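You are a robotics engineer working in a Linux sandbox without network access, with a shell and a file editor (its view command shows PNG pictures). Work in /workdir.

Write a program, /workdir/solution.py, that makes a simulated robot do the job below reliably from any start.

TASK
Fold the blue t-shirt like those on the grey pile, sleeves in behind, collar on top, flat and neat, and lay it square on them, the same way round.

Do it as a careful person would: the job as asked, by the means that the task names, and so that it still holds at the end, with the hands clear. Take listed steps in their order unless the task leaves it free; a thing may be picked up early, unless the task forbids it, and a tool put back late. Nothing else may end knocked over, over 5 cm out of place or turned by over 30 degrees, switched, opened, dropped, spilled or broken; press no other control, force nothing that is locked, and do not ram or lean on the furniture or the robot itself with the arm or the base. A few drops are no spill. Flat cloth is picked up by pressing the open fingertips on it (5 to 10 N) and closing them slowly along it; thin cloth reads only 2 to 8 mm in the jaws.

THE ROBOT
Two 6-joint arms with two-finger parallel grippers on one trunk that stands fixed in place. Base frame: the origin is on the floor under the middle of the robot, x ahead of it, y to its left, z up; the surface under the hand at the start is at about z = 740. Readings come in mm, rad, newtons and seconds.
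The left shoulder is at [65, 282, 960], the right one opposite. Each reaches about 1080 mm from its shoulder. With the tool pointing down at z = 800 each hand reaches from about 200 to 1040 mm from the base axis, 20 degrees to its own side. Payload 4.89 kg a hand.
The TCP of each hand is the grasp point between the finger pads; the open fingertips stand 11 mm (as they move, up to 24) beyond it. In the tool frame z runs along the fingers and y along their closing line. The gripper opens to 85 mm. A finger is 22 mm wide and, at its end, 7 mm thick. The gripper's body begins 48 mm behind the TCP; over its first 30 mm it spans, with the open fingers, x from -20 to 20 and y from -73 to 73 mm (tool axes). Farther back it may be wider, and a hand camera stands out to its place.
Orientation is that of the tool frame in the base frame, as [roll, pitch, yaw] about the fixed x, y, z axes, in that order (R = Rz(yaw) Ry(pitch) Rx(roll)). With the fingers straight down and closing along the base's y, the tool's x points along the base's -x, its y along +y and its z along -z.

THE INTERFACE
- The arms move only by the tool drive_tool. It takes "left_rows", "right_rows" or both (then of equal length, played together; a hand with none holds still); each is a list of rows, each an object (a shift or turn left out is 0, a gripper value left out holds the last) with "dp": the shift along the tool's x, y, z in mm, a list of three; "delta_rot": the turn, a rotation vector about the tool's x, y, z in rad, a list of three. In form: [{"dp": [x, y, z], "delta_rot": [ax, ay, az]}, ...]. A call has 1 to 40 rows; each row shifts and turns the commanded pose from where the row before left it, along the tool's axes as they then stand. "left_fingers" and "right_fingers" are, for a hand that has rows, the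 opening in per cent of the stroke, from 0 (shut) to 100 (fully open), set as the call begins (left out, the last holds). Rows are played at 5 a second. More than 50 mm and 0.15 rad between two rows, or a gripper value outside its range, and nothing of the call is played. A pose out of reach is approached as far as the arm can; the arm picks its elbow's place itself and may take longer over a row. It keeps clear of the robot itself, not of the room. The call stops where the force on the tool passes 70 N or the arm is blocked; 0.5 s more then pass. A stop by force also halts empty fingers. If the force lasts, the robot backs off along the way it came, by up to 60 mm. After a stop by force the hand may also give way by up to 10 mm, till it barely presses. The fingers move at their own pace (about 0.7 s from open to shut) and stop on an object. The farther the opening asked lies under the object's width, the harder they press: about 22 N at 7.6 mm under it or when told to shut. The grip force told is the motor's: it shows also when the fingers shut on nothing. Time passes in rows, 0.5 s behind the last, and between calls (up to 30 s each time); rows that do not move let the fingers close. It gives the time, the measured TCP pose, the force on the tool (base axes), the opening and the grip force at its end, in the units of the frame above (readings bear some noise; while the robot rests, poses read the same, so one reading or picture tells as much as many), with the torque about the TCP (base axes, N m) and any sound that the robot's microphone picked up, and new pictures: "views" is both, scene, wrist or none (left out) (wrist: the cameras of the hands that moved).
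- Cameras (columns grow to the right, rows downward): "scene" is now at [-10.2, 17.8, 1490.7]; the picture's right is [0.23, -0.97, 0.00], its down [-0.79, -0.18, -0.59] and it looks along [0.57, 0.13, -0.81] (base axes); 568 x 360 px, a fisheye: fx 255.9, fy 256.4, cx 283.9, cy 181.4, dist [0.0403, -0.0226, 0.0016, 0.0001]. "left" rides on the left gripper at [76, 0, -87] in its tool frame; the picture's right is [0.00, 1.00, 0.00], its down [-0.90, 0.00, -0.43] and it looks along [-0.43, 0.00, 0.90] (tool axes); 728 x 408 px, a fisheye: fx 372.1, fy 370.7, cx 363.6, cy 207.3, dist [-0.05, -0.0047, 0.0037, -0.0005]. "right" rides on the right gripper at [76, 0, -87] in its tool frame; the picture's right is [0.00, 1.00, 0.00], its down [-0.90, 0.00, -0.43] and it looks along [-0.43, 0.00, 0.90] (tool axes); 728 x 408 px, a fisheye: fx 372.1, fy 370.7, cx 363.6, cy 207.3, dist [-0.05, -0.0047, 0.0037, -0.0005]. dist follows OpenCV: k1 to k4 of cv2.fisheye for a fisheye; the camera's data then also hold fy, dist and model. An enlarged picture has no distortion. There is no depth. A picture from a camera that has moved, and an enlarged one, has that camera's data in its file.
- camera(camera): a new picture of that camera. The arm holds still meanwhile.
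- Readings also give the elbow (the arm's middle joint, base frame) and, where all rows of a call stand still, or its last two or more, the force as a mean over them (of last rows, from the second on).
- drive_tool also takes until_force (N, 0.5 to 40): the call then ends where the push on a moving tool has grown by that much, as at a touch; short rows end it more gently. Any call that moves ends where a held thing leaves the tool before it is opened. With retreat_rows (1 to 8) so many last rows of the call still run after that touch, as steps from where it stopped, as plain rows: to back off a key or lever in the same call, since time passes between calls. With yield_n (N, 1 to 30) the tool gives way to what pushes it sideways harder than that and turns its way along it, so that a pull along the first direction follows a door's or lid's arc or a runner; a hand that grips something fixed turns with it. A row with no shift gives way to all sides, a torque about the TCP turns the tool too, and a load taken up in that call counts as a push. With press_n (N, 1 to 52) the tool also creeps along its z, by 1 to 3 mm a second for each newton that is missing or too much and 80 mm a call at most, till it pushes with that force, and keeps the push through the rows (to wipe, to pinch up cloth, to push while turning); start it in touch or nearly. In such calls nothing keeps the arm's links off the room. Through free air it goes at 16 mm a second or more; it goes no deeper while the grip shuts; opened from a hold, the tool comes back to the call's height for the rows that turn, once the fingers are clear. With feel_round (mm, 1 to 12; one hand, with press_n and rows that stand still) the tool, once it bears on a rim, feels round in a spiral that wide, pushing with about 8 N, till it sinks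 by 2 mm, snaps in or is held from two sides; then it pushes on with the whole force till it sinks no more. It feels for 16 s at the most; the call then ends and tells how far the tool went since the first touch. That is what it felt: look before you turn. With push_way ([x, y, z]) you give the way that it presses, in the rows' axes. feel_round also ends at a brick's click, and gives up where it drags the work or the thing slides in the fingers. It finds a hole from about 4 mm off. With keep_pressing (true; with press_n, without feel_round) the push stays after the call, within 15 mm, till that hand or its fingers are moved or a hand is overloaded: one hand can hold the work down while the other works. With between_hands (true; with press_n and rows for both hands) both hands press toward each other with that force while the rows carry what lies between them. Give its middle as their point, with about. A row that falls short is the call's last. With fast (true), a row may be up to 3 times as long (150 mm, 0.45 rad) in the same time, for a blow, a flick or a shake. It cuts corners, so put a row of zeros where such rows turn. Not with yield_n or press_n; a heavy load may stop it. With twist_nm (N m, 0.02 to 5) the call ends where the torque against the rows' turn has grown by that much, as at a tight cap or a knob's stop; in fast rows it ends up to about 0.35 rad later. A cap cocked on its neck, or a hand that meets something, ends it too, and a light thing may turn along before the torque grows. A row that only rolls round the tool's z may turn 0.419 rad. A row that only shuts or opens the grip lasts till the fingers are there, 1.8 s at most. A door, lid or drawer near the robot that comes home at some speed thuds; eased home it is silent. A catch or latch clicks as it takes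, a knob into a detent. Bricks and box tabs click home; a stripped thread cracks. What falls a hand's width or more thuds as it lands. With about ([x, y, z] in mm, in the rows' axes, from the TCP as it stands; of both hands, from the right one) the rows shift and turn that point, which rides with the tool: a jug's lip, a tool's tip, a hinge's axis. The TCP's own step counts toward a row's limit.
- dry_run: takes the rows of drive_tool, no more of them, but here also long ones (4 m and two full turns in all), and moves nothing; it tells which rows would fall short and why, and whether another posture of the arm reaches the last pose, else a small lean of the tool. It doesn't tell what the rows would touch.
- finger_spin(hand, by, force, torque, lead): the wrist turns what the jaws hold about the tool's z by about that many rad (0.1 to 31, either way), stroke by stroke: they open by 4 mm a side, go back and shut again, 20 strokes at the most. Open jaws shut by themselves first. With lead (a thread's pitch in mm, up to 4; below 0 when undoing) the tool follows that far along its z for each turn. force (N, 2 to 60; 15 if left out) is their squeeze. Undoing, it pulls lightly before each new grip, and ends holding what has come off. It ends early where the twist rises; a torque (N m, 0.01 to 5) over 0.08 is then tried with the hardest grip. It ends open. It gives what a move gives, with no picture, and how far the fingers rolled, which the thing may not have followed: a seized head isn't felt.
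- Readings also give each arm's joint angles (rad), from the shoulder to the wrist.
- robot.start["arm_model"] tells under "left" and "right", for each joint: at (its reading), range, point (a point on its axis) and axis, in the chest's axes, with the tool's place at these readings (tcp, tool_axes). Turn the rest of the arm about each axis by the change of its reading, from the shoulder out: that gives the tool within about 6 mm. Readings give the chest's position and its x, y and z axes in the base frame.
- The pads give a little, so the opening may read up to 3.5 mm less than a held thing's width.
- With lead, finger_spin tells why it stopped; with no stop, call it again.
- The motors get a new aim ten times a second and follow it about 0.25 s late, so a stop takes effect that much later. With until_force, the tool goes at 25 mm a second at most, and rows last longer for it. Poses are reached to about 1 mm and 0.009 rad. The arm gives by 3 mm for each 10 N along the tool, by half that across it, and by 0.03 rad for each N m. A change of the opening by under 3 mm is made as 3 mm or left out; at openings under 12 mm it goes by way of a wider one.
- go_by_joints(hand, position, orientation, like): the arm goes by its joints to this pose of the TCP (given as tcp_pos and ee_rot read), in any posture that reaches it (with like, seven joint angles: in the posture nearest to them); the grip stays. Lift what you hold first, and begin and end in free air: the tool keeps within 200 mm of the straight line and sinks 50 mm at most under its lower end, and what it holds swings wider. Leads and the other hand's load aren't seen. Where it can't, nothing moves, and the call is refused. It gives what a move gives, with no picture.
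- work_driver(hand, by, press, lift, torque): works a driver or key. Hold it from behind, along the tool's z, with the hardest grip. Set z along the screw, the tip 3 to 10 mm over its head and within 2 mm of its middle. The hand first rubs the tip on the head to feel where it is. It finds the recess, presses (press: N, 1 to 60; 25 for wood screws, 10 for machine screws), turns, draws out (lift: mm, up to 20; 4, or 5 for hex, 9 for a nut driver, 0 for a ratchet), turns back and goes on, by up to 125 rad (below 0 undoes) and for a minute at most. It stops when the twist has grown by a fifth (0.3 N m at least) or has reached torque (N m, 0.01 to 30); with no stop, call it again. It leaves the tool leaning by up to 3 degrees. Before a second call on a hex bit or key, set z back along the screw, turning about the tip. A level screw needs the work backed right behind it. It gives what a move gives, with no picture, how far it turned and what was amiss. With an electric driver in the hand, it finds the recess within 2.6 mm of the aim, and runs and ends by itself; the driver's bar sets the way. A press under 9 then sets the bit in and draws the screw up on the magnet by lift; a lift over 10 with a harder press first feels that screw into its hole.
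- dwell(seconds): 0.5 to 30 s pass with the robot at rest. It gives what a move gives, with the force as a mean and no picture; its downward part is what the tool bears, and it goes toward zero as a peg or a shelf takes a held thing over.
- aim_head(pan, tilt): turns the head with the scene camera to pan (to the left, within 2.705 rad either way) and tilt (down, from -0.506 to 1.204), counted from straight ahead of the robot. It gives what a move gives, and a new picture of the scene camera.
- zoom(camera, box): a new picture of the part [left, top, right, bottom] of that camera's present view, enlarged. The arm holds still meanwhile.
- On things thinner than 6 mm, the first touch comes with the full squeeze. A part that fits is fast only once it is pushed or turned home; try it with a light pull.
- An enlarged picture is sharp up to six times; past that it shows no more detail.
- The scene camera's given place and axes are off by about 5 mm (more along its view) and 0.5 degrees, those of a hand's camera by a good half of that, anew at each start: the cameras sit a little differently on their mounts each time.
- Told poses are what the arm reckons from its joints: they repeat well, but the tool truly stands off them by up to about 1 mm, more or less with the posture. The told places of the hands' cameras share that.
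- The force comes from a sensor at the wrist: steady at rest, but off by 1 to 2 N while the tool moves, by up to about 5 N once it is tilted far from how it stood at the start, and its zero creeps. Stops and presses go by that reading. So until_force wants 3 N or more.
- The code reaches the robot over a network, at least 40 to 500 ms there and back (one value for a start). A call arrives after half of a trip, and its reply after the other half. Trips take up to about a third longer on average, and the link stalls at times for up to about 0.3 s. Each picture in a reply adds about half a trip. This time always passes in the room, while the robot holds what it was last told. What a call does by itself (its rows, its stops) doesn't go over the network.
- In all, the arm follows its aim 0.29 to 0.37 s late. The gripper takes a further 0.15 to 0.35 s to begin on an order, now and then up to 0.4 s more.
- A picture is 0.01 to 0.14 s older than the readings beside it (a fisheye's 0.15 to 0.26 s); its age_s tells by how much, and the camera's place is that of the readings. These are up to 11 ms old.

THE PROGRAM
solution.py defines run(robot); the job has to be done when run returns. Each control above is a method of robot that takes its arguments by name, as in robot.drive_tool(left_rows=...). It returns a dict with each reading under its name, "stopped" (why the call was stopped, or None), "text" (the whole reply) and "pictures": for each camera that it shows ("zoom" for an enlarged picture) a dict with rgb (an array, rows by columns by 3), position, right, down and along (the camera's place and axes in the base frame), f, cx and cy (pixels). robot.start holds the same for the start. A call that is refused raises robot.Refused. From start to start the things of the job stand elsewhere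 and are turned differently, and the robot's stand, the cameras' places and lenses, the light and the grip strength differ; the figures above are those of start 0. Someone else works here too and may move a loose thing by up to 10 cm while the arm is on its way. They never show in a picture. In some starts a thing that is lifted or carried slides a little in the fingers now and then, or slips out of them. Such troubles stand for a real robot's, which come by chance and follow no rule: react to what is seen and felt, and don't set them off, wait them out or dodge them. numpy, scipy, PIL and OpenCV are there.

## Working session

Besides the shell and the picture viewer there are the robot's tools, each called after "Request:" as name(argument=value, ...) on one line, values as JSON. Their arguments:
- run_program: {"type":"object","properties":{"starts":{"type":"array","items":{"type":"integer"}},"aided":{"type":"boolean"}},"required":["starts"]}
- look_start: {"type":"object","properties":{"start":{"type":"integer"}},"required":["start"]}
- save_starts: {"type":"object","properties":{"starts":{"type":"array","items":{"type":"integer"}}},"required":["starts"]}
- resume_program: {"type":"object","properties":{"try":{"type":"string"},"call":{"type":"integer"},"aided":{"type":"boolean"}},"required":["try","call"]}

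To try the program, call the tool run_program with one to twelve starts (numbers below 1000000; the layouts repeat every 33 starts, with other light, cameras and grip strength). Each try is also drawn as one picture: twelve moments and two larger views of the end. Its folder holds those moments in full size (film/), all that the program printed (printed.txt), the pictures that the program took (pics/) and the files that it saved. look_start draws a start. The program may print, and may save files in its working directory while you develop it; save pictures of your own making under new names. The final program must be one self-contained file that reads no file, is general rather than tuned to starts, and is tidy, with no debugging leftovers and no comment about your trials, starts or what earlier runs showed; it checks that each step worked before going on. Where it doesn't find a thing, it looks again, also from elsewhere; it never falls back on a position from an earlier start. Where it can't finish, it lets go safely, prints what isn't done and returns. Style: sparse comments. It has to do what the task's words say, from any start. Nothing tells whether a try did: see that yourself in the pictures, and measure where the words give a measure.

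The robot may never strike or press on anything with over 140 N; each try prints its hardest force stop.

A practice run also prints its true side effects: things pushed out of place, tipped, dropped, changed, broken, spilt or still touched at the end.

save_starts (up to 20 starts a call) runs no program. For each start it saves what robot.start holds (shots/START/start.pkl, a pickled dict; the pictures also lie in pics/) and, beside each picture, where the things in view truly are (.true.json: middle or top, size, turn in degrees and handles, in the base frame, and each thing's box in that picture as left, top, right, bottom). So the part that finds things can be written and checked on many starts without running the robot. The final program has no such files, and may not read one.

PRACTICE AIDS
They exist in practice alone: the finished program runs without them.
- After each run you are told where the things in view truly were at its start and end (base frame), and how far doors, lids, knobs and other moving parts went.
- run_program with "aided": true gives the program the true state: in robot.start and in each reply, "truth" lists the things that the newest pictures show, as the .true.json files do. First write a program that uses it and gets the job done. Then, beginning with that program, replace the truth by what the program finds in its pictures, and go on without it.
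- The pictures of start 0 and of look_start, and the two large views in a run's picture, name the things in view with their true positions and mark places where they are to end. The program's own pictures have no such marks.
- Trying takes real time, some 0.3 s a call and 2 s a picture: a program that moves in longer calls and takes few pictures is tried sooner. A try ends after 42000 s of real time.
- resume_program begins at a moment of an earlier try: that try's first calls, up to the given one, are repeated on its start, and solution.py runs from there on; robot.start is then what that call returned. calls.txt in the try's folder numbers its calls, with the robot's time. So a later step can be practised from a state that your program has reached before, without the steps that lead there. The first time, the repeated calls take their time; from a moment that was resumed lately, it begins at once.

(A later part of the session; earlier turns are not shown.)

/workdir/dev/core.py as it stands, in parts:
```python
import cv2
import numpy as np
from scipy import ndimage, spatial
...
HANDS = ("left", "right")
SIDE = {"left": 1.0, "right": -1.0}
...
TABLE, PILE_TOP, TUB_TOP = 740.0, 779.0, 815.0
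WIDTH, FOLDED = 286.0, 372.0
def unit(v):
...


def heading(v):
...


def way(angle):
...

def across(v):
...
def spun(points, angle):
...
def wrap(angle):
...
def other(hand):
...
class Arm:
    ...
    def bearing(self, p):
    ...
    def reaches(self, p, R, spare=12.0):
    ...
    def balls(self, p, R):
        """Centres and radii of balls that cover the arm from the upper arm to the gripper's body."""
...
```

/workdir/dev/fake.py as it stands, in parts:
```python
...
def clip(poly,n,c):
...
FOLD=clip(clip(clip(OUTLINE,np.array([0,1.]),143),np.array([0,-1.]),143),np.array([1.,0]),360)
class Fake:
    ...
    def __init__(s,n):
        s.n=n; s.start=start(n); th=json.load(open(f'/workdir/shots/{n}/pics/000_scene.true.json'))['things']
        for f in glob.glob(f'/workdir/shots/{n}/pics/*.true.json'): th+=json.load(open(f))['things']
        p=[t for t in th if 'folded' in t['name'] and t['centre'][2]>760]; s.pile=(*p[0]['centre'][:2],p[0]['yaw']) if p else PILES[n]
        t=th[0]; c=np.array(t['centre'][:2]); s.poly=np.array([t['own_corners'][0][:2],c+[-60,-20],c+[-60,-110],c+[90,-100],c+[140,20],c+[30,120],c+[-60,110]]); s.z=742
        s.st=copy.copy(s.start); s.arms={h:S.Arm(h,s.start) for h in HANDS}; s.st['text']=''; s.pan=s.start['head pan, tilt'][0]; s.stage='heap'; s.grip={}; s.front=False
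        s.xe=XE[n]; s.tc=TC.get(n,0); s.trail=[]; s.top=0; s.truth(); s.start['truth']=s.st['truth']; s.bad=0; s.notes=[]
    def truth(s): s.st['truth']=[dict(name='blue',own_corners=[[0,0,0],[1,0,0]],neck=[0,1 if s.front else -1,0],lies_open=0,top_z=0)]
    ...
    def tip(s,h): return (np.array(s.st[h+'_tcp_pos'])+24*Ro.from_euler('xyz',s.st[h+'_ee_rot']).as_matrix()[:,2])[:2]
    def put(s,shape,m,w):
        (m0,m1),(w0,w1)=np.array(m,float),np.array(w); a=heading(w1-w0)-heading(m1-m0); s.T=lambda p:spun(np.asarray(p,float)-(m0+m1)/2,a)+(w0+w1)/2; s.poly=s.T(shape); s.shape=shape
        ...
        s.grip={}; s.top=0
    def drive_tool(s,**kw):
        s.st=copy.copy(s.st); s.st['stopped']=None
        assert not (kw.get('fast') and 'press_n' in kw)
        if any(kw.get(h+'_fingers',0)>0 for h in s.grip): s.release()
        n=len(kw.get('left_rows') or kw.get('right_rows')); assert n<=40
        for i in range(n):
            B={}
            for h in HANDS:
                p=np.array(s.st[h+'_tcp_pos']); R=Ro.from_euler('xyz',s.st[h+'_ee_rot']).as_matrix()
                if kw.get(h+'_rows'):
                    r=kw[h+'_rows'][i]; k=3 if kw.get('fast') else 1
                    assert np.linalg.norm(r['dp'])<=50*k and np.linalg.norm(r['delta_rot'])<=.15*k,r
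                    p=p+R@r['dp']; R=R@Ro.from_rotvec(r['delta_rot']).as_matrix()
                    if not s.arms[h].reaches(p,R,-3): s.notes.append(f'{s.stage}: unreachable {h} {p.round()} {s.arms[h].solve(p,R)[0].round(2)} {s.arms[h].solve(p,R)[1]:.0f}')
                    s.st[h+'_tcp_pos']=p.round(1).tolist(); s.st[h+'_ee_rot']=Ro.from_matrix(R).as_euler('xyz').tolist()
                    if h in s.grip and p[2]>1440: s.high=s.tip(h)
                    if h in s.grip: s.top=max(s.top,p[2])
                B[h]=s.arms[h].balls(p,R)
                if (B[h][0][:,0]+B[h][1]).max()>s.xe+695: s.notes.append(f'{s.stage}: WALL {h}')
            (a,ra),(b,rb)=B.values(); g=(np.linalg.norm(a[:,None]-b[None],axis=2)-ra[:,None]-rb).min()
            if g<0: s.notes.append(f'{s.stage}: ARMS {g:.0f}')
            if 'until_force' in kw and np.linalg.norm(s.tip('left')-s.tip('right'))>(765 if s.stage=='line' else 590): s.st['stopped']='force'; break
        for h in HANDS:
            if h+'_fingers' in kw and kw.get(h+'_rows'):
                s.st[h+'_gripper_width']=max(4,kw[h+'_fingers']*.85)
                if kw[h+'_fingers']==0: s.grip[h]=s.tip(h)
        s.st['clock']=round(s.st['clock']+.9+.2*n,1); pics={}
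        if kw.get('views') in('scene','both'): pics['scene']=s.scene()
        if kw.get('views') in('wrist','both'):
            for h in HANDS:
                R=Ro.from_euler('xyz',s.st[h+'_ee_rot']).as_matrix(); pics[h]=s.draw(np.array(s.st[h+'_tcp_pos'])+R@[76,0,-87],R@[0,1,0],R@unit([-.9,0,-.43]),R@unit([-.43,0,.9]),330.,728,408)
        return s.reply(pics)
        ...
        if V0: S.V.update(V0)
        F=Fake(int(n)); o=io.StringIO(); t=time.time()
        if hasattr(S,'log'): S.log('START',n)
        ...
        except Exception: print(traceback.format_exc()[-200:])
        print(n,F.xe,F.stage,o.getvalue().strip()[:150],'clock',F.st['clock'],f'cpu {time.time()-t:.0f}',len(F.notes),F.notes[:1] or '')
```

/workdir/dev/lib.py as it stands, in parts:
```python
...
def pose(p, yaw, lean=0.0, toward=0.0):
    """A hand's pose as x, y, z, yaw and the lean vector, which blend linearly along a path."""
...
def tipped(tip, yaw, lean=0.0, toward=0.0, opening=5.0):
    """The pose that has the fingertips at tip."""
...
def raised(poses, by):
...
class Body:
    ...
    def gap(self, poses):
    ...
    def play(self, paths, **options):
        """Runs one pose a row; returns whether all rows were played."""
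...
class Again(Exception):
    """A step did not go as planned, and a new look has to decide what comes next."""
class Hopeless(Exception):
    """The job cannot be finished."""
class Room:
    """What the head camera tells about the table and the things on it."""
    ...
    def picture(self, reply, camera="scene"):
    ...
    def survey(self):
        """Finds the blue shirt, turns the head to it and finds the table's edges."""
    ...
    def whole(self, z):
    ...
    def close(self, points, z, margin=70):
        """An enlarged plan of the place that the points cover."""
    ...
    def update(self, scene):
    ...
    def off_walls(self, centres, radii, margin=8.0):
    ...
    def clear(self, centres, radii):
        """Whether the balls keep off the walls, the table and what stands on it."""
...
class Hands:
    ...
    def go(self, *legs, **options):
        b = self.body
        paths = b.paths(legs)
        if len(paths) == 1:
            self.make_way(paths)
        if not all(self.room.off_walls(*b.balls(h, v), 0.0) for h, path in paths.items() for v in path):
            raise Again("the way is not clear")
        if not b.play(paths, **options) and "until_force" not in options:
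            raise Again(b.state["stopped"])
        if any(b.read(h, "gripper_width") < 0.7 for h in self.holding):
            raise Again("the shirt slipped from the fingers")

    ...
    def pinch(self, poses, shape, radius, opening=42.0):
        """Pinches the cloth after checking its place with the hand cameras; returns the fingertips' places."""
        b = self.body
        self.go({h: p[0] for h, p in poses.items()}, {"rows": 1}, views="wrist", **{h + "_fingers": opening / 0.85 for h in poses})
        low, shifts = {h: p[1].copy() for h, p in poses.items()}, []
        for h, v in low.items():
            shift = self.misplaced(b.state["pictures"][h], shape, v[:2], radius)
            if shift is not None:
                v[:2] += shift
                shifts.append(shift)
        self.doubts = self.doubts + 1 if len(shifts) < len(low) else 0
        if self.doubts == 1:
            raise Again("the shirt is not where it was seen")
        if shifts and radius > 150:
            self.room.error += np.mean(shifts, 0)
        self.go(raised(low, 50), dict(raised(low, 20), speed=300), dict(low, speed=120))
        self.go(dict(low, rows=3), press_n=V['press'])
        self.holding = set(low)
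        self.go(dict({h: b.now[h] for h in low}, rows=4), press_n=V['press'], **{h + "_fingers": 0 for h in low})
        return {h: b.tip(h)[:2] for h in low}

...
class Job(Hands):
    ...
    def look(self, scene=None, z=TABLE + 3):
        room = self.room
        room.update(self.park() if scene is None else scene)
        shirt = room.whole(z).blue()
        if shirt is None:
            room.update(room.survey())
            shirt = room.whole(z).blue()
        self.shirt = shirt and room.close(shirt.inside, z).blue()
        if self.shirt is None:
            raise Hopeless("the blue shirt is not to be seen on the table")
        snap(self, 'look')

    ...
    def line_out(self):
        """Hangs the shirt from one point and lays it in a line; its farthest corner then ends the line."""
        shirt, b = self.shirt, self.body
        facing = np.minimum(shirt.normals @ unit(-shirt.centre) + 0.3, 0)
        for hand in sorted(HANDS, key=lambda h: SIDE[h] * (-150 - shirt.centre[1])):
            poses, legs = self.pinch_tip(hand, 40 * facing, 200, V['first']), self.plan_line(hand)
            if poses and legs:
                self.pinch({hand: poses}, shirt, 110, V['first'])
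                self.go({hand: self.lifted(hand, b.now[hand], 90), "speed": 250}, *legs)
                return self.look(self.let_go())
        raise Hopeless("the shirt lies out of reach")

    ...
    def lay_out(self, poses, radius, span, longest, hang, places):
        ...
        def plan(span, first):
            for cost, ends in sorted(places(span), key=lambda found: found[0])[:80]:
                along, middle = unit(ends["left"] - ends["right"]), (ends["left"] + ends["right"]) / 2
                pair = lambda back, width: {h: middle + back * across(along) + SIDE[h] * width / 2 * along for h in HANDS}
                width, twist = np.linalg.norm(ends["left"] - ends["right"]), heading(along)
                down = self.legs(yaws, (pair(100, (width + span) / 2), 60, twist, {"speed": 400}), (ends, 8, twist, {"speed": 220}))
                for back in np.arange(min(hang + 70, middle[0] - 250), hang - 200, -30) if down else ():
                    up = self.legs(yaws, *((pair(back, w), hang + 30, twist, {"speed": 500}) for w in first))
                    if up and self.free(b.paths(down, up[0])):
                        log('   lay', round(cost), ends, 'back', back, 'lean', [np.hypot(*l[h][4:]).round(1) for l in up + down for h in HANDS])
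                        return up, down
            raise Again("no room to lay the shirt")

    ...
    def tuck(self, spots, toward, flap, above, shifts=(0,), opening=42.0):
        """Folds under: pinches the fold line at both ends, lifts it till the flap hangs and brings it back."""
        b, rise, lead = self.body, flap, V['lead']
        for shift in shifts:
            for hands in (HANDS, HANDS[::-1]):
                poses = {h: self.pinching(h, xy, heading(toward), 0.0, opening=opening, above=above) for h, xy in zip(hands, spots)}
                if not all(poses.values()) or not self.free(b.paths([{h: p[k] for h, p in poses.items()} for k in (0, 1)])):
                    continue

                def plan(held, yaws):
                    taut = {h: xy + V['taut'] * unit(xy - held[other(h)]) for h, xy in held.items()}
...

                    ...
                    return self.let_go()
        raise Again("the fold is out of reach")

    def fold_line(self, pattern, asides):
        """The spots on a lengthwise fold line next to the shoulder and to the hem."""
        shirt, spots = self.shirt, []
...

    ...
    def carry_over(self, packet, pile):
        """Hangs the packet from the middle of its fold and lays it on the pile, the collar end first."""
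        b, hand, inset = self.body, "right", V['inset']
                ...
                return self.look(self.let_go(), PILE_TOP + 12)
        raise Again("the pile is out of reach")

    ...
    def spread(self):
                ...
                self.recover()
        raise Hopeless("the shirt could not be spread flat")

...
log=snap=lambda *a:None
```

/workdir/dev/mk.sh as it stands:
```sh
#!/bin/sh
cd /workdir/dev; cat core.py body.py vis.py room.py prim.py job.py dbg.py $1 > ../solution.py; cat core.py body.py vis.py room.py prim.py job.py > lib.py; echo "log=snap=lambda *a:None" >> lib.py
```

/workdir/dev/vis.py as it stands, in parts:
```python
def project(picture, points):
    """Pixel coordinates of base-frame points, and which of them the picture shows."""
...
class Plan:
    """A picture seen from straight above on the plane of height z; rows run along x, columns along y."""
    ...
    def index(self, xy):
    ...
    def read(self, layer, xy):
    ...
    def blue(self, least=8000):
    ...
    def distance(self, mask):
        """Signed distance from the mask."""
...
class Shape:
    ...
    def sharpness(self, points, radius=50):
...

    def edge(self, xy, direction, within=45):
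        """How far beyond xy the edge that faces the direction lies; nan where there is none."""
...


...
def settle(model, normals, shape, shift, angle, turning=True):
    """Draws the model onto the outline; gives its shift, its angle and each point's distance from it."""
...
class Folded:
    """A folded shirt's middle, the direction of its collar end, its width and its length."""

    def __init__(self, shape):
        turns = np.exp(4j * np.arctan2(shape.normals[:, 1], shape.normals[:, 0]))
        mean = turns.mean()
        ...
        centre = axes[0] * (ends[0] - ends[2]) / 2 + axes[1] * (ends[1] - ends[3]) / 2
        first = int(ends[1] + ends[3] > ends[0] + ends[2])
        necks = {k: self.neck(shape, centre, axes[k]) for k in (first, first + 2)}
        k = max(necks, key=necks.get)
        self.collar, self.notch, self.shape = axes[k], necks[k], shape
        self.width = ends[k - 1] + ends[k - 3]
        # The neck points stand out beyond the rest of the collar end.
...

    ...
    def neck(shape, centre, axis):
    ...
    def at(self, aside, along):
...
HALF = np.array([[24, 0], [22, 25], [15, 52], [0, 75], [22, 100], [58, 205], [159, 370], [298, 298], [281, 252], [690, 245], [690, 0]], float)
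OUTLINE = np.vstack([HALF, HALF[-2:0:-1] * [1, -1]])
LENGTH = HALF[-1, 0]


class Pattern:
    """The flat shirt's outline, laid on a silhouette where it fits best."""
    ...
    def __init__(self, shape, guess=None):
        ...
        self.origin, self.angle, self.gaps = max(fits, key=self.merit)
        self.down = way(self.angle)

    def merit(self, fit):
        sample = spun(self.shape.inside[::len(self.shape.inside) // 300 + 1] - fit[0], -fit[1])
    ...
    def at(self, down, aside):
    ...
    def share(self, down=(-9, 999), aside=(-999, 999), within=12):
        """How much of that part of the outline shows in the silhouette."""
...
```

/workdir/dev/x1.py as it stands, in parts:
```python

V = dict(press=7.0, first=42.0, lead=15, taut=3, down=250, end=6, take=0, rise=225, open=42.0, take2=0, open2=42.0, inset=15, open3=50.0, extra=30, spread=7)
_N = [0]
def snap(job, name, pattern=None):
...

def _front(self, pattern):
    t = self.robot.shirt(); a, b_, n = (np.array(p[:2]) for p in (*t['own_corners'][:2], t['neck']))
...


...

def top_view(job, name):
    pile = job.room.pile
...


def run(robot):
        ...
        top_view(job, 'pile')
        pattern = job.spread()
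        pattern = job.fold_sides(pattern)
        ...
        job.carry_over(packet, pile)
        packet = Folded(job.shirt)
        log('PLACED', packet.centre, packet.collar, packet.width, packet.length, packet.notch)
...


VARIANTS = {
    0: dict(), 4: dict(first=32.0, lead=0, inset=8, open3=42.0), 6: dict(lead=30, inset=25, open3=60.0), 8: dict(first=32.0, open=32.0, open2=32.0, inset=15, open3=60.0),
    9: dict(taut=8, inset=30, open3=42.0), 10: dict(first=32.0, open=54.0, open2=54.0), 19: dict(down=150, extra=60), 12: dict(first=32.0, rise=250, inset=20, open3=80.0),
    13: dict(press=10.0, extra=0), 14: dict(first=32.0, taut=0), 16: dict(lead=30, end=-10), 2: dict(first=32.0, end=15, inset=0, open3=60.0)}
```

```bash
cd /workdir/dev; cp -r . ../old_dev_009 2>/dev/null; python3 - <<'E'
s=open('core.py').read()
s=s.replace("import cv2\n","from collections import namedtuple\nfrom itertools import islice, product\n\nimport cv2\n",1)
open('core.py','w').write(s)

s=open('vis.py').read()
s=s.replace("""        self.down = way(self.angle)
""","""        self.down = way(self.angle)
        self.trusted = self.merit((self.origin, self.angle, self.gaps)) > 0.36 and shape.area > 165e3
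""")
s+='''
    def lies_open(self, side):
        """Whether that side lies flat from the neck to the shoulder and round the hem corner."""
        parts = (((0, 62), (70, 185)), ((680, 999), (90, 235)), ((400, 680), (230, 270)))
        return all(self.share(down, np.multiply(aside, side), 14) > 0.7 for down, aside in parts)

    def widths(self, side):
        """How far the silhouette reaches to that side, from the shoulder down to the hem."""
        down, aside = spun(self.shape.points - self.origin, -self.angle).T
        return np.array([np.max(side * aside[np.abs(down - d) < 20], initial=0) for d in STATIONS])

    def neck_seam(self, picture):
        """How clearly the picture shows the deep neck seam that only the front has."""
        down, aside = np.mgrid[0:200, -130:130]
        u, v, _ = project(picture, np.dstack([self.at(down, aside), np.full(down.shape, self.shape.plan.z)]))
        grey = np.log(cv2.remap(picture["rgb"], u, v, cv2.INTER_CUBIC).mean(2, dtype=np.float32) + 4)
        lines = cv2.GaussianBlur(grey, (0, 0), 3.0) - cv2.GaussianBlur(grey, (0, 0), 1.0)
        lines = np.clip(lines / (1.5 * np.median(np.abs(lines[60:])) + 1e-6), -2, 3)
        t, wide, deep, skew = np.meshgrid(np.linspace(-1.05, 1.05, 60), np.arange(70, 92, 3), np.arange(62, 106, 1.5),
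                                          np.arange(-24, 25, 3), indexing="ij")
        curves = [10 + deep * np.cos(t), 130 + wide * np.sin(t) + skew * np.cos(t)]
        return float(ndimage.map_coordinates(lines, curves, order=1).mean(0).max())
'''
s=s.replace("LENGTH = HALF[-1, 0]\n","LENGTH = HALF[-1, 0]\nSTATIONS = np.arange(80.0, 660.0, 38.0)\n")
s=s.replace('''    def edge(self, xy, direction''','''    def tip(self, xy, outward, within):
        """The point near xy that stands out farthest; None where no such edge shows."""
        d = self.points - xy
        near = (np.linalg.norm(d, axis=1) < within) & (self.normals @ outward > 0.3)
        return self.points[near][np.argmax((d @ outward - 0.3 * np.abs(d @ across(outward)))[near])] if near.any() else None

    def edge(self, xy, direction''')
open('vis.py','w').write(s)
E
cat > prim.py <<'E'


# A place to pinch, the heading of the closing line, the play in that heading, and for a point of cloth its direction.
Spot = namedtuple("Spot", "xy line slack outward", defaults=(0.0, None))


class Hands:
    """Moves of one hand or both, checked against the reach, the room and each other."""

    PARKED = {"left": pose([420, 380, 1270], 0.0), "right": pose([380, -330, 1270], 0.0)}
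    HOVER, INSET = 210.0, 21.0

    def __init__(self, robot):
        self.robot = robot
        self.body = Body(robot)
        self.room = Room(robot, self.body)
        self.holding = set()
        self.doubts = self.misses = 0

    def fits(self, hand, v, spare=12.0):
        return self.body.reaches(hand, v, spare) and self.room.clear(*self.body.balls(hand, v))

    def apart(self, poses, by=12.0):
        return len(poses) < 2 or self.body.gap(poses) > by

    def free(self, legs, start=None):
        paths = self.body.paths(legs, start)
        poses = [dict(zip(paths, each)) for each in zip(*paths.values())]
        return all(all(self.fits(h, v, 2.0) for h, v in p.items()) and self.apart(p, 5.0) for p in poses)

    def held(self, hand, tip, yaw, least=0.0):
        """The pose for the fingertips at tip that leans least, outward or inward."""
        toward = self.body.arms[hand].bearing(tip)
        for lean in (*np.arange(least, 1.25, 0.1), *-np.arange(0.1 - least, 0.75, 0.1)):
            v = tipped(tip, yaw, lean, toward)
            if self.fits(hand, v):
                return v
        return None

    def poses(self, places, height, yaws):
        """Poses for fingertips at these places, leaning away from each other as far as they must."""
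        for least in (0.0, 0.25, 0.5, 0.75):
            poses = {h: self.held(h, at(xy, TABLE + height), yaws[h], least) for h, xy in places.items()}
            if any(v is None for v in poses.values()):
                return None
            if self.apart(poses, 15.0):
                return poses
        return None

    def legs(self, yaws, *ways):
        """Turns (fingertip places, height, twist, leg options) into legs; None if one is out of reach."""
        legs = []
        for places, height, twist, options in ways:
            poses = self.poses(places, height, {h: yaws[h] + twist for h in places})
            if poses is None:
                return None
            legs.append(dict(poses, **options))
        return legs

    def pinching(self, hand, spot, opening=42.0, above=5.0, prefer=None):
        """Poses on the spot that have both fingertips level, the best first."""
        own = self.body.arms[hand].bearing(spot.xy)
        prefer = own + 0.4 * SIDE[hand] if prefer is None else prefer
        ground = self.room.ground(spot.xy)
        options = []
        for off in np.arange(-6, 7) * 0.26:
            for yaw in own + wrap(spot.line + off + np.array([-0.5, 0.5]) * np.pi - own):
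                fingers = spot.xy + np.outer([-1, 1], across(way(yaw))) * (opening / 2 + 4)
                if abs(off) > spot.slack or abs(yaw - own) > 2.8 or fingers[:, 0].min() < self.room.near + 4:
                    continue
                if ground > TABLE or self.room.clearance(fingers).min() > 6:
                    options += [(abs(off) + 0.8 * abs(lean) + 0.2 * abs(yaw - prefer), yaw, lean) for lean in np.arange(-6, 7) * 0.12]
        for _, yaw, lean in sorted(options):
            v = tipped(at(spot.xy, ground + above + 11 * abs(np.sin(lean))), yaw, lean, yaw, opening)
            if self.fits(hand, v, 8.0) and self.fits(hand, v + [0, 0, 50, 0, 0, 0], 2.0):
                yield v

    def grips(self, spots, **how):
        """The ways to pinch all spots at once, each as the poses over them and on them."""
        options = [list(enumerate(islice(self.pinching(h, spot, **how), 20))) for h, spot in spots.items()]
        for choice in sorted(product(*options), key=lambda each: sum(rank for rank, _ in each)):
            low = {h: v for h, (_, v) in zip(spots, choice)}
            hover = self.apart(low) and self.poses({h: s.xy for h, s in spots.items()}, self.HOVER, {h: v[3] for h, v in low.items()})
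            if hover and self.free([hover], raised(low, 50)):
                yield hover, low

    def go(self, *legs, **options):
        b = self.body
        paths = b.paths(legs)
        if len(paths) == 1:
            self.make_way(paths)
        if not all(self.room.off_walls(*b.balls(h, v), 0.0) for h, path in paths.items() for v in path):
            raise Again("the way is not clear")
        if not b.play(paths, **options) and "until_force" not in options:
            raise Again(b.state["stopped"])
        if any(b.read(h, "gripper_width") < 0.7 for h in self.holding):
            self.misses += 1
            raise Again("the shirt slipped from the fingers")

    def make_way(self, paths):
        b = self.body
        (hand, path), = paths.items()
        idle = other(hand)
        for out in (0, 120, 240, 360):
            v = b.now[idle] + [0, out * SIDE[idle], out / 4, 0, 0, 0]
            if min(b.gap({hand: p, idle: v}) for p in path) > 35:
                break
        if out and idle not in self.holding and self.fits(idle, v):
            b.play(b.paths([{idle: v}]))

    def park(self, *legs, **options):
        """Takes both hands out of the head camera's view; returns its picture."""
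        self.body.play(self.body.paths([*legs, self.PARKED]), views="scene", **options)
        return self.room.picture(self.body.state)

    def pinch(self, spots, grip, shape, opening=42.0):
        """Pinches the cloth after checking its place with the hand cameras; returns the fingertips' places."""
        b, (hover, low) = self.body, grip
        self.go(hover, {"rows": 1}, views="wrist", **{h + "_fingers": opening / 0.85 for h in low})
        shifts = {h: self.misplaced(b.state["pictures"][h], shape, spot) for h, spot in spots.items()}
        self.doubts = self.doubts + 1 if any(s is None for s in shifts.values()) else 0
        if self.doubts % 2:
            raise Again("the shirt is not where it was seen")
        low = {h: v if shifts[h] is None else v + [*shifts[h], 0, 0, 0, 0] for h, v in low.items()}
        if not all(self.fits(h, v, 0.0) for h, v in low.items()):
            low = next(self.grips({h: s._replace(xy=s.xy + low[h][:2] - grip[1][h][:2]) for h, s in spots.items()}, opening=opening), grip)[1]
        flat = [s for h, s in shifts.items() if s is not None and spots[h].outward is None]
        if flat:
            self.room.error += np.mean(flat, 0)
        self.go(raised(low, 50), dict(raised(low, 20), speed=300), dict(low, speed=120))
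        for _ in range(3):
            self.go({**{h: b.now[h] for h in low}, "rows": 3}, press_n=V['press'])
            if all(b.read(h, "force")[2] > 3 for h in low):
                break
        self.holding = set(low)
        if V['regrip'] == 'two':
            self.holding = set()
            self.go({**{h: b.now[h] for h in low}, "rows": 4}, press_n=V['press'], **{h + "_fingers": 5 for h in low})
            self.holding = set(low)
        self.go({**{h: b.now[h] for h in low}, "rows": 1 if V['regrip'] == 'two' else 4}, press_n=V['press'], **{h + "_fingers": 0 for h in low})
        held = {h: b.tip(h)[:2] for h in low}
        if V['regrip'] == 'again':
            self.go(raised({h: b.now[h] for h in low}, 6), {"rows": 1}, **{h + "_fingers": 0 for h in low})
        if V['regrip'] == 'late':
            self.go(raised({h: b.now[h] for h in low}, 8))
            self.go({h: b.now[h] for h in low}, **{h + "_fingers": 0 for h in low})
        return held

    def misplaced(self, picture, shape, spot):
        """By how much the spot has to shift, as a hand camera sees the cloth; None if it looks different."""
        clear_of_fingers = dict(picture, rgb=picture["rgb"][:int(0.56 * len(picture["rgb"]))])
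        seen = Plan(clear_of_fingers, spot.xy - 200, spot.xy + 200, shape.plan.z).blue(400)
        if seen is None or len(seen.points) < 12:
            return None
        if spot.outward is not None:
            tip = seen.tip(spot.xy, spot.outward, 75)
            shift = None if tip is None else tip + (self.INSET + 8 * (self.misses % 3)) * seen.inward(tip) - spot.xy
            log('   tip', shift)
            return shift
        shift, _, gaps = settle(seen.points, seen.normals, shape, np.zeros(2), 0.0, turning=False)
        log('   reg', -shift, len(gaps), np.mean(gaps < 9).round(2))
        return -shift if np.mean(gaps < 9) > 0.45 and np.linalg.norm(shift) < 32 else None

    def let_go(self, opening=32.0):
        here = {h: self.body.now[h] for h in self.holding}
        self.holding = set()
        up = {h: self.lifted(h, v, 130) for h, v in here.items()}
        return self.park(dict(here, rows=3), dict(raised(here, 30), speed=150), up, **{h + "_fingers": opening / 0.85 for h in here})

    def lifted(self, hand, v, by):
        """The pose that much higher, drawn in where it would be out of reach."""
        inward = -way(self.body.arms[hand].bearing(v))
        for back in range(0, 200, 20):
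            up = v + [*(back * inward), by, 0, 0, 0]
            if self.body.reaches(hand, up, 4.0):
                return up
        return v + [0, 0, by, 0, 0, 0]
E
cat > job.py <<'E'


class Job(Hands):
    # Distances from an arm's base between which a hand can pinch upright, and up to which it can leaning.
    NEAREST, UPRIGHT, LEANING = 335.0, 885.0, 995.0

    def look(self, scene=None, z=TABLE + 3):
        room = self.room
        room.update(self.park() if scene is None else scene)
        shirt = room.whole(z).blue()
        if shirt is None:
            room.update(room.survey())
            shirt = room.whole(z).blue()
        self.shirt = shirt and room.close(shirt.inside, z).blue()
        if self.shirt is None:
            raise Hopeless("the blue shirt is not to be seen on the table")
        snap(self, 'look')

    def shows_front(self, pattern):
        self.room.close(pattern.at(np.array([0, 0, 200, 200]), np.array([-130, 130, 130, -130])), TABLE, 10)
        score = pattern.neck_seam(self.room.zoom)
        log('   seam', round(score, 2))
        return score > 0.9

    def point(self, tip):
        inward = self.shirt.inward(tip)
        return Spot(tip + self.INSET * inward, heading(across(inward)), np.pi / 2, -inward)

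    def line_out(self):
        """Hangs the shirt from one point and lays it in a line; its farthest corner then ends the line."""
        shirt = self.shirt
        merit = 40 * np.minimum(shirt.normals @ unit(-shirt.centre) + 0.3, 0) + 70 * shirt.sharpness(shirt.points)
        for hand in sorted(HANDS, key=lambda h: SIDE[h] * (-150 - shirt.centre[1])):
            legs = self.plan_line(hand)
            for i in np.argsort(-merit)[::3] if legs else ():
                spots = {hand: self.point(shirt.points[i])}
                for grip in self.grips(spots, above=8.0):
                    self.pinch(spots, grip, shirt)
                    self.go({hand: self.lifted(hand, self.body.now[hand], 90), "speed": 250}, *legs)
                    return self.look(self.let_go())
        raise Hopeless("the shirt lies out of reach")

    def plan_line(self, hand):
        room, length = self.room, 660.0
        xs, ys = np.arange(max(room.near + 150, 400), room.near + 350, 30), room.middle + np.arange(-300, 400, 25)
        middles = np.stack(np.meshgrid(xs, ys), -1).reshape(-1, 2)
        clearance = room.clearance(middles[:, None] + np.outer(np.linspace(-1, 1, 15), [0, length / 2 + 40])).min(1)
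        cost = 0.1 * np.abs(middles - [room.near + 190, room.middle + 60]) @ [1, 0.5] - np.minimum(clearance, 80)
        for middle in middles[np.argsort(cost)][:60]:
            ends = {h: middle + [0, SIDE[h] * length / 2] for h in HANDS}
            if not any(self.grips({h: Spot(xy, 0.0, 0.6) for h, xy in ends.items()})):
                continue
            for first, last in ((ends[hand], ends[other(hand)]), (ends[other(hand)], ends[hand])):
                legs = self.legs({hand: self.body.arms[hand].bearing(middle)}, ({hand: first}, 720, 0, {"speed": 550}),
                                 ({hand: first}, 720, 0, {"rows": 2}), ({hand: last + 0.12 * (first - last)}, 60, 0, {"speed": 450}),
                                 ({hand: last}, 10, 0, {"speed": 300}))
                if legs:
                    return legs
        return None

    def placements(self, holds, marks, aim):
        """Places on the table for two hands, the best first.

        Holds and marks lie ahead and to the left of a common middle, which should be near x = aim. A mark also
        has the clearance that it needs and may name the hand that has to reach it, from no farther than its last number.
        """
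        room = self.room
        middles = np.stack(np.meshgrid(np.arange(aim - 180, aim + 181, 15), room.middle + np.arange(-350, 450, 10)), -1).reshape(-1, 2)
        found = []
        for angle in np.arange(-3, 4) * 0.06:
            cost = 0.15 * np.abs(middles[:, 0] - aim) + 90 * abs(angle)
            margin = np.full(len(middles), 40.0)
            for ahead, left, need, hand, reach in marks:
                xy = middles + spun([ahead, left], angle)
                spare = room.clearance(xy) - need
                margin = np.minimum(margin, spare)
                cost += 1.5 * np.maximum(-spare, 0) + 2 * np.maximum(xy[:, 0] - room.far + (95 if hand else 20), 0)
                cost += 2 * np.maximum(room.near + need + 10 - xy[:, 0], 0)
                if hand:
                    r = np.linalg.norm(xy - self.body.arms[hand].base[:2], axis=1)
                    cost += 2 * (np.maximum(r - reach, 0) + np.maximum(self.NEAREST - r, 0) + np.maximum(room.right + 150 - xy[:, 1], 0))
            cost -= 0.4 * margin
            found += [(cost[k], {h: middles[k] + spun(holds[h], angle) for h in HANDS}) for k in np.argsort(cost)[:100:4]]
        return sorted(found, key=lambda each: each[0])

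    def lay_out(self, spots, places, hang, going=1, span=None, longest=None):
        """Hangs the shirt from two spots and lays it down going away from the robot (1) or toward it (-1).

        With longest, the hands first draw the cloth taut. Returns whether there was a way to do it.
        """
        b = self.body

        def plan(low, held, span, widths):
            yaws = {h: low[h][3] - heading(held["left"] - held["right"]) for h in HANDS}
            for cost, ends in places(span)[:50]:
                along, middle = unit(ends["left"] - ends["right"]), (ends["left"] + ends["right"]) / 2
                pair = lambda back, width: {h: middle + going * back * across(along) + SIDE[h] * width / 2 * along for h in HANDS}
                twist = heading(along)
                down = self.legs(yaws, (pair(90, span), 55, twist, {"speed": 400}), (pair(0, span), 8, twist, {"speed": 200}))
                for back in np.arange(min(hang + 70, middle[0] - 250 if going > 0 else 999), hang - 170, -30) if down else ():
                    up = self.legs(yaws, *((pair(back, w), hang + 30, twist, {"speed": 500}) for w in widths))
                    if up and self.free(down, up[0]):
                        log('   lay', going, round(cost), *ends.values(), 'back', round(back), 'lean', *[np.hypot(*l[h][4:]).round(1) for l in up + down for h in HANDS])
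                        return up, down
            return None

        def first_plan(low, held):
            apart = np.linalg.norm(held["left"] - held["right"])
            return plan(low, held, span, (min(apart, span) - 20, longest)) if longest else plan(low, held, apart + 4, (apart + 4,))

        for grip in islice(self.grips(spots, above=8.0 if longest else 5.0), 3):
            planned = first_plan(grip[1], {h: s.xy for h, s in spots.items()})
            if planned:
                break
        else:
            return False
        held = self.pinch(spots, grip, self.shirt)
        low = dict(b.now)
        up, down = first_plan(low, held) or planned
        self.go(dict({h: self.lifted(h, low[h], 80) for h in HANDS}, speed=250), up[0])
        if longest:
            self.go(dict({h: up[0][h] + [*(up[1][h][:2] - up[0][h][:2]), 0, 0, 0, 0] for h in HANDS}, speed=60), until_force=V['stretch'])
            span = np.linalg.norm(b.tip("left") - b.tip("right")) - 10
            log('   span', round(span))
            planned = plan(low, held, span, (span,))
            if planned is None:
                raise Again("no room to lay the shirt")
            up, down = planned
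        self.go(up[0], {"rows": 1}, *down)
        self.look(self.let_go())
        return True

    def by_points(self, pair, span, hang):
        """Spreads the shirt from two points of its silhouette."""
        def places(span):
            holds = {h: (0, SIDE[h] * span / 2) for h in HANDS}
            marks = [(*holds[h], 55, h, self.LEANING) for h in HANDS] + [(-450, a, 35, None, 0) for a in (-80, 80)]
            return self.placements(holds, marks, np.clip(self.room.near + hang, 780, self.room.far - 100))

        left, right = sorted(pair, key=lambda xy: -xy[1])
        return any(self.lay_out(dict(zip(hands, (self.point(left), self.point(right)))), places, hang, 1, span, 860)
                   for hands in (HANDS, HANDS[::-1])[:1 + (left[1] - right[1] < 200)])

    def by_ends(self):
        """Takes the two ends of a shirt that lies in a line."""
        ends = self.shirt.ends()
        return np.linalg.norm(ends[0] - ends[1]) > 480 and self.by_points(ends, 770, 490)

    def by_corner(self):
        """Takes one end and the corner that stands out sideways; on the shirt these two are neighbours."""
        shirt, ends = self.shirt, self.shirt.ends()
        aside = np.abs((shirt.points - ends[0]) @ across(unit(ends[1] - ends[0])))
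        best = np.argmax(aside + 150 * shirt.sharpness(shirt.points))
        corner = shirt.points[best]
        ends = sorted(ends, key=lambda xy: abs(np.linalg.norm(xy - corner) - 540))
        return aside[best] > 170 and any(self.by_points((corner, xy), 600, 620) for xy in ends if np.linalg.norm(xy - corner) > 250)

    def by_side(self, pattern, side, shoulder, hem, flip, open_side):
        """Lays the shirt across the table from two spots on one side; what lies beyond them ends under it unless it flips."""
        holds = spun(np.array([shoulder.xy, hem.xy]) - pattern.origin, -pattern.angle) * [1, side]
        if hem.outward is not None:
            holds[1] = LENGTH - 22, 212
        order = HANDS if shoulder.xy[1] > hem.xy[1] else HANDS[::-1]
        for top, bottom in (order, order[::-1])[:1 + (abs(pattern.down[1]) < 0.5)]:
            going = -side * SIDE[bottom] * (-1 if flip else 1) * -1
            going = -going

            def places(span):
                middle = holds.mean(0)
                spot = lambda down, aside: (going * (aside - middle[1]), SIDE[bottom] * (down - middle[0]) * span / np.linalg.norm(holds[1] - holds[0]))
                marks = [(*spot(*xy), 35, h, self.LEANING) for h, xy in zip((top, bottom), holds)]
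                marks += [(*spot(d, a), 35, h, self.UPRIGHT + 40) for h, d in ((top, 55), (bottom, 672)) for a in open_side]
                marks += [(*spot(d, a), 5, None, 0) for d, a in ((0, 75), (0, -75), (LENGTH, 0), (LENGTH, 143), (LENGTH, -245), (60, -205))]
                centre = max(self.room.near + (300 if going > 0 else 230), 540)
                return self.placements({top: spot(*holds[0]), bottom: spot(*holds[1])}, marks, centre + going * middle[1])

            stretch = {} if hem.outward is None else {"span": np.linalg.norm(holds[1] - holds[0]), "longest": 680}
            log('   side', side, 'flip', flip, 'top', top, 'going', going, holds.round().tolist())
            if self.lay_out({top: shoulder, bottom: hem}, places, holds[0, 1] + 370, going, **stretch):
                return True
        return False

    def lay_again(self, pattern, flip):
        """Takes the better side by its shoulder and its hem corner, which lets the other side fall open."""
        for side in sorted((1, -1), key=lambda s: -pattern.share(aside=(75 * s, 400 * s))):
            corner = pattern.at(LENGTH, 245 * side)
            tip = self.shirt.tip(corner, unit(corner - pattern.at(400, 0)), 130)
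            for aside in (185, 150, 230) if tip is not None else ():
                if pattern.share((0, 150), (side * (aside - 35), side * (aside + 35))) > 0.8:
                    xy = pattern.at(np.interp(aside, HALF[3:7, 1], HALF[3:7, 0]), side * aside)
                    xy = xy - pattern.down * (np.nan_to_num(self.shirt.edge(xy, -pattern.down)) - 24)
                    hem = self.point(tip)
                    line = heading(across(hem.xy - xy))
                    if self.by_side(pattern, side, Spot(xy, line, 1.1), hem._replace(line=line), flip, (-143, -215)):
                        return True
        return False

    def fold_line(self, pattern, asides):
        """The spots on a lengthwise fold line next to the shoulder and to the hem."""
        spots = []
        for down, aside, out, inset in ((33, asides[0], -1, 22), (LENGTH, asides[1], 1, V['hem'])):
            xy = pattern.at(down, aside)
            xy = xy + out * pattern.down * (np.nan_to_num(self.shirt.edge(xy, out * pattern.down)) - inset)
            spots.append(Spot(xy, pattern.angle + np.pi / 2))
        return spots

    def fold_first(self, pattern):
        """Lifts the shirt by the fold line of a side that lies open and lays it with that side under it."""
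        for side in sorted((1, -1), key=lambda s: -pattern.at(345, 200 * s)[0]):
            if pattern.lies_open(side) and self.by_side(pattern, side, *self.fold_line(pattern, [side * (WIDTH / 2 + V['take'])] * 2), False, (-143,)):
                return True
        return False

    def tuck(self, spots, toward, rise, above, shifts=(0,), opening=42.0):
        """Folds under: pinches the fold line at both ends, lifts it till the flap hangs and brings it back."""
        lead = V['lead']

        def plan(low, held, shift):
            taut = {h: xy + V['taut'] * unit(xy - held[other(h)]) for h, xy in held.items()}
            by = lambda d: {h: xy + d * toward for h, xy in taut.items()}
            legs = self.legs({h: low[h][3] for h in HANDS}, (by(20), 30, 0, {"speed": 150}), (by(rise + 10 - shift), rise, 0, {"speed": 300}),
                             (by(rise + 10 - shift), rise, 0, {"rows": 2}), (by(rise - 20 - lead - shift), rise - 25, 0, {"speed": 200}),
                             (by(45 - lead - shift), 45, 0, {"speed": V['down']}), (by(V['end'] - shift), above + 3, 0, {"speed": 110}))
            return legs if legs and self.free(legs, low) else None

        order = HANDS if spots[0].xy[1] > spots[1].xy[1] else HANDS[::-1]
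        for shift, hands in product(shifts, (order, order[::-1])):
            both = dict(zip(hands, spots))
            for grip in islice(self.grips(both, opening=opening, above=above), 6):
                legs = plan(grip[1], {h: s.xy for h, s in both.items()}, shift)
                if legs:
                    log('   tuck', *[s.xy for s in spots], hands, shift)
                    held = self.pinch(both, grip, self.shirt, opening)
                    legs = plan(self.body.now, held, shift) or legs
                    self.go(*legs[:3], views="scene")
                    self.go(*legs[3:])
                    return self.let_go()
        raise Again("the fold is out of reach")

    def folded_side(self, pattern):
        """The side that lies folded under along its line while the other lies open."""
        for side in (1, -1):
            log('   widths', side, pattern.widths(side).round().astype(int), pattern.lies_open(side))
        return next((s for s in (1, -1) if np.abs(pattern.widths(s) - WIDTH / 2).max() < 24 and pattern.lies_open(-s)), None)

    def fold_second(self, pattern, first):
        edge = np.polyval(np.polyfit(STATIONS, pattern.widths(first), 1), [55, 672])
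        asides = -first * (WIDTH / 2 + V['take'] - 0.7 * np.clip(edge - WIDTH / 2, -15, 15))
        self.look(self.tuck(self.fold_line(pattern, asides), first * across(pattern.down), V['rise'], 5.0, opening=V['open']), TABLE + 6)
        pattern = Pattern(self.shirt, pattern)
        snap(self, 'fit', pattern)
        self.folded_side(pattern)
        return pattern

    def cross_line(self, pattern):
        spots = []
        for side in (1, -1):
            out = side * across(pattern.down)
            xy = pattern.at(FOLDED + V['take2'], side * WIDTH / 2)
            spots.append(Spot(xy + out * (np.nan_to_num(self.shirt.edge(xy, out, 70)) - V['edge2']), pattern.angle))
        return spots

    def fold_across(self, pattern):
        self.look(self.tuck(self.cross_line(pattern), -pattern.down, LENGTH - FOLDED + V['rise2'], 8.0, range(0, 330, 40), V['open2']), TABLE + 12)
        return Folded(self.shirt)

    def carry_over(self, xy, collar, length, pile):
        """Hangs the packet from the middle of its fold and lays it on the pile, the collar end first."""
        b, hand = self.body, "right"
        twist = wrap(heading(collar) - heading(pile.collar))
        spots = {hand: Spot(xy, heading(collar))}
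        top, hang, extra = PILE_TOP - TABLE, length - 20, V['extra']
        on_pile = lambda d: {hand: pile.at(0, 5 - FOLDED / 2 + d)}
        for grip, peel in product(islice(self.grips(spots, opening=V['open3'], above=14.0), 8), (300, 200, 100, 0)):
            over = {hand: xy + peel * collar}
            legs = self.legs({hand: grip[1][hand][3]}, ({hand: xy + 20 * collar}, 45, 0, {"speed": 150}), (over, hang + 10, 0, {"speed": 250}),
                             (over, hang + top + 50, 0, {"speed": 200}), (on_pile(hang + extra + 20), hang + top + 50, -twist, {"speed": 250}),
                             (on_pile(hang + extra + 20), hang + top + 30, -twist, {"rows": 5}),
                             (on_pile(50 + extra), top + 55, -twist, {"speed": 200}), (on_pile(0), top + 14, -twist, {"speed": 100}))
            if legs and self.free(legs, grip[1]):
                log('   carry', peel, *[np.hypot(*l[hand][4:]).round(1) for l in legs])
                self.pinch(spots, grip, self.shirt, V['open3'])
                self.go(*legs[:3], views="scene")
                self.go(*legs[3:5], views="scene")
                self.go(*legs[5:], views="scene")
                return self.look(self.let_go(), PILE_TOP + 12)
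        raise Again("the pile is out of reach")

    def spread(self):
        """Works on the shirt till it lies front up across the table with one side folded under."""
        lined, corners = False, 0
        for _ in range(V['spread']):
            shirt, pattern = self.shirt, Pattern(self.shirt)
            snap(self, 'fit', pattern)
            log('   merit', round(pattern.merit((pattern.origin, pattern.angle, pattern.gaps)), 2), 'area', round(shirt.area / 1000))
            try:
                if pattern.trusted:
                    front, first = self.shows_front(pattern), self.folded_side(pattern)
                    if front and first and abs(pattern.down[1]) > 0.9:
                        return pattern, first
                    if (front and self.fold_first(pattern)) or self.lay_again(pattern, not front):
                        lined, corners = False, 0
                        continue
                if lined and self.by_ends():
                    lined = False
                elif shirt.area > 118e3 and corners < 2 and self.by_corner():
                    corners += 1
                else:
                    self.line_out()
                    lined, corners = True, 0
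            except Again as trouble:
                log('AGAIN', trouble)
                lined = self.recover() or (lined and not self.holding)
        raise Hopeless("the shirt could not be spread flat")

    def recover(self):
        """Puts down what the hands still hold and looks again; returns whether the shirt was laid in a line."""
        b = self.body
        holding = [h for h in self.holding if b.read(h, "gripper_width") >= 0.7]
        legs = None
        if holding and b.now[holding[0]][2] > TABLE + 150:
            hand = max(holding, key=lambda h: bool(self.plan_line(h)))
            idle, legs = other(hand), self.plan_line(hand)
            b.play(b.paths([{idle: b.now[idle], "rows": 3}, {idle: self.PARKED[idle] + [0, 200 * SIDE[idle], 0, 0, 0, 0]}]), **{idle + "_fingers": 50})
            self.holding = set()
            if legs:
                self.go(*legs)
        self.holding = {h for h in HANDS if b.now[h][2] < TABLE + 150}
        self.look(self.let_go(60.0) if self.holding else None)
        return bool(legs)
E
python3 - <<'E'
s=open('/workdir/dev/job.py').read()
# the body lies beyond the hands (ahead) when the held side is the near one
s=s.replace("""            going = -side * SIDE[bottom] * (-1 if flip else 1) * -1
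            going = -going
""","""            going = side * SIDE[top] * (-1 if flip else 1)
""")
open('/workdir/dev/job.py','w').write(s)
s=open('/workdir/dev/vis.py').read()
s=s.replace('''    def tip(self, xy, outward''','''    def ends(self):
        apart = spatial.distance.cdist(self.points, self.points)
        return self.points[list(np.unravel_index(np.argmax(apart), apart.shape))]

    def tip(self, xy, outward''')
open('/workdir/dev/vis.py','w').write(s)
E
```

```text
(no output)
```

```bash
cd /workdir/dev; python3 - <<'E'
s=open('vis.py').read()
s=s.replace("    def __init__(self, shape):\n        turns =","    def __init__(self, shape, collar=None):\n        turns =")
s=s.replace("""        first = int(ends[1] + ends[3] > ends[0] + ends[2])
        necks = {k: self.neck(shape, centre, axes[k]) for k in (first, first + 2)}
        k = max(necks, key=necks.get)
        self.collar, self.notch, self.shape = axes[k], necks[k], shape
""","""        first = int(ends[1] + ends[3] > ends[0] + ends[2])
        k = max((first, first + 2), key=lambda k: self.neck(shape, centre, axes[k])) if collar is None else int(np.argmax(axes @ collar))
        self.collar, self.notch, self.shape = axes[k], self.neck(shape, centre, axes[k]), shape
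""")
open('vis.py','w').write(s)
s=open('job.py').read()
s=s.replace("        return Folded(self.shirt)\n","        return Folded(self.shirt, -pattern.down)\n")
open('job.py','w').write(s)

s=open('fake.py').read()
i=s.index("    def put(s,shape"); j=s.index("    def drive_tool")
s=s[:i]+'''    def put(s,m,w,body=None):
        (m0,m1),(w0,w1)=np.array(m,float),np.array(w)
        for k in ((1,-1) if body is not None else (s.k,)):
            a=heading(w1-w0)-heading((m1-m0)*[1,k]); T=lambda p,k=k,a=a:spun((np.asarray(p,float)-(m0+m1)/2)*[1,k],a)+(w0+w1)/2
            if body is None or (T(s.shape.mean(0))-w0)@across(w1-w0)*((body-w0)@across(w1-w0))>0: break
        s.T=T; s.I=lambda p:spun(np.asarray(p,float)-(w0+w1)/2,-a)*[1,k]+(m0+m1)/2; s.k=k; s.front=k>0; s.poly=s.T(s.shape)
    def cut(s,shape,m,keep):
        n=across(unit(m[1]-m[0])); n=-n*np.sign((keep-m[0])@n); return clip(shape,n,n@m[0]+3)
    def release(s):
        T={h:s.tip(h) for h in s.grip}; hs=list(T); W=[T[h] for h in hs]
        if len(T)==1 and s.stage in('packet','strip') and s.top<1400:
            s.poly=spun(FOLD-[340,0],np.radians(s.pile[2]-90))+W[0]; s.z=791; s.stage='placed'
        elif len(T)==1:
            if s.stage!='heap': s.notes.append('relined')
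            a=W[0]; d=unit(s.high-a); s.poly=np.array([a-15*d,a+300*d+80*across(d),a+690*d+50*across(d),a+680*d-70*across(d),a+350*d-90*across(d)]); s.stage='line'
        elif s.stage=='line':
            m=np.array([[690,-245.],[159,370.]])[::1 if s.n%2 else -1]*[1,1 if s.n%4<2 else -1]; s.shape=s.cut(OUTLINE,m,np.zeros(2)); s.put(m,W,s.high); s.stage='flat'
        else:
            m=np.array([s.I(s.grip[h]) for h in hs])
            if s.top>1200: s.shape=s.cut(OUTLINE,m,np.array([345.,0])); s.put(m,W,s.high); s.stage='flat'
            else:
                s.shape=s.cut(s.shape,m,np.array([100.,0])); s.put(m,W); s.stage='packet' if abs(m[0,0]-m[1,0])<100 else 'strip'; s.z=752 if s.stage=='packet' else 745
        s.path+=s.stage[0]; s.grip={}; s.top=0
'''+s[j:]
s=s.replace("if h in s.grip and p[2]>1440: s.high=s.tip(h)\n                    if h in s.grip: s.top=max(s.top,p[2])","if h in s.grip and p[2]>s.top-5: s.high=s.tip(h); s.top=max(s.top,p[2])")
s=s.replace("s.trail=[];","s.path='';").replace("print(n,F.xe,F.stage,","print(n,F.xe,F.path,")
s=s.replace("if any(kw.get(h+'_fingers',0)>0 for h in s.grip)","if any(kw.get(h+'_fingers',0)>6 for h in s.grip)")
s=s.replace("if kw[h+'_fingers']==0: s.grip[h]=s.tip(h)","if kw[h+'_fingers']==0 and h not in s.grip: s.grip[h]=s.tip(h)")
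s=s.replace("        s.st['clock']=round","        for h in HANDS: s.st[h+'_force']=[0,0,7. if 'press_n' in kw else 0]\n        s.st['clock']=round")
s=s.replace("        F=Fake(int(n));","        F=Fake(int(n)); S.Job.shows_front=lambda self,p:F.front;")
open('fake.py','w').write(s)

s=open('x1.py').read()
i=s.index('def _front'); j=s.index('def top_view')
s=s[:i]+s[j:]
s=s.replace(s[s.index('V = dict('):s.index('_N = ')],"V = dict(press=7.0, regrip='again', stretch=3.0, hem=18, lead=15, taut=3, down=250, end=6, take=0, rise=225, rise2=0, open=42.0, take2=0, edge2=22, open2=42.0, inset=15, open3=50.0, extra=30, spread=8, how='T1')\n")
i=s.index("        pattern = job.spread()"); j=s.index("        packet = Folded(job.shirt)")
s=s[:i]+'''        pattern = job.fold_second(*job.spread())
        pile = job.room.pile
        log('PILE', pile.centre, pile.collar, 'STRIP at call', robot.n)
        if V['how'] == 'T1':
            packet = job.fold_across(pattern)
            log('PACKET', packet.centre, packet.collar, round(packet.width), round(packet.length), round(packet.notch), 'at call', robot.n)
            job.carry_over(packet.at(0, V['inset'] - packet.length / 2), packet.collar, packet.length, pile)
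        else:
            job.carry_over(pattern.at(FOLDED, 0), -pattern.down, FOLDED, pile)
'''+s[j:]
s=s.replace("packet = Folded(job.shirt)","packet = Folded(job.shirt, pile.collar)")
s=s[:s.index('VARIANTS = {')]+'''VARIANTS = {
    0: dict(), 4: dict(regrip='two', lead=0, inset=8), 6: dict(regrip='late', inset=25, open3=60.0), 8: dict(how='T2', open3=42.0),
    9: dict(regrip='two', inset=30, open3=42.0, open2=54.0), 10: dict(regrip='late', rise=180, open2=32.0), 19: dict(down=150, extra=60, edge2=12), 12: dict(regrip='two', rise=250, inset=20, open3=80.0),
    13: dict(regrip='late', how='T2', open3=70.0), 14: dict(rise=200, rise2=-30, edge2=35), 16: dict(regrip='two', lead=30, rise2=30), 2: dict(regrip='late', inset=0, open3=60.0)}
'''
open('x1.py','w').write(s)
E
sh mk.sh x1.py; python3 fake.py 0 4 6 8 9 10 19 12 13 14 16 2 | cut -c1-200
```

```text
0 200 lfffspp done clock 140.2 cpu 3 0 
4 400 lfffspp done clock 138.3 cpu 3 0 
6 250 lfffspp done clock 146.7 cpu 3 0 
8 300 lfffs Again('the shirt is not where it was seen') clock 96.8 cpu 2 0 
9 400 lfff Again('the fold is out of reach') clock 78.3 cpu 2 0 
10 250 lfffspp done clock 146.5 cpu 3 0 
19 300 lfffspp done clock 139.3 cpu 3 0 
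12 300 lfffspp done clock 140.4 cpu 3 0 
13 450 lfffs Again('the shirt is not where it was seen') clock 102.7 cpu 2 0 
14 300 lfffspp done clock 140.0 cpu 2 0 
16 400 lfffspp done clock 138.1 cpu 3 0 
2 250 lfff Again('the fold is out of reach') clock 82.7 cpu 3 0 
```

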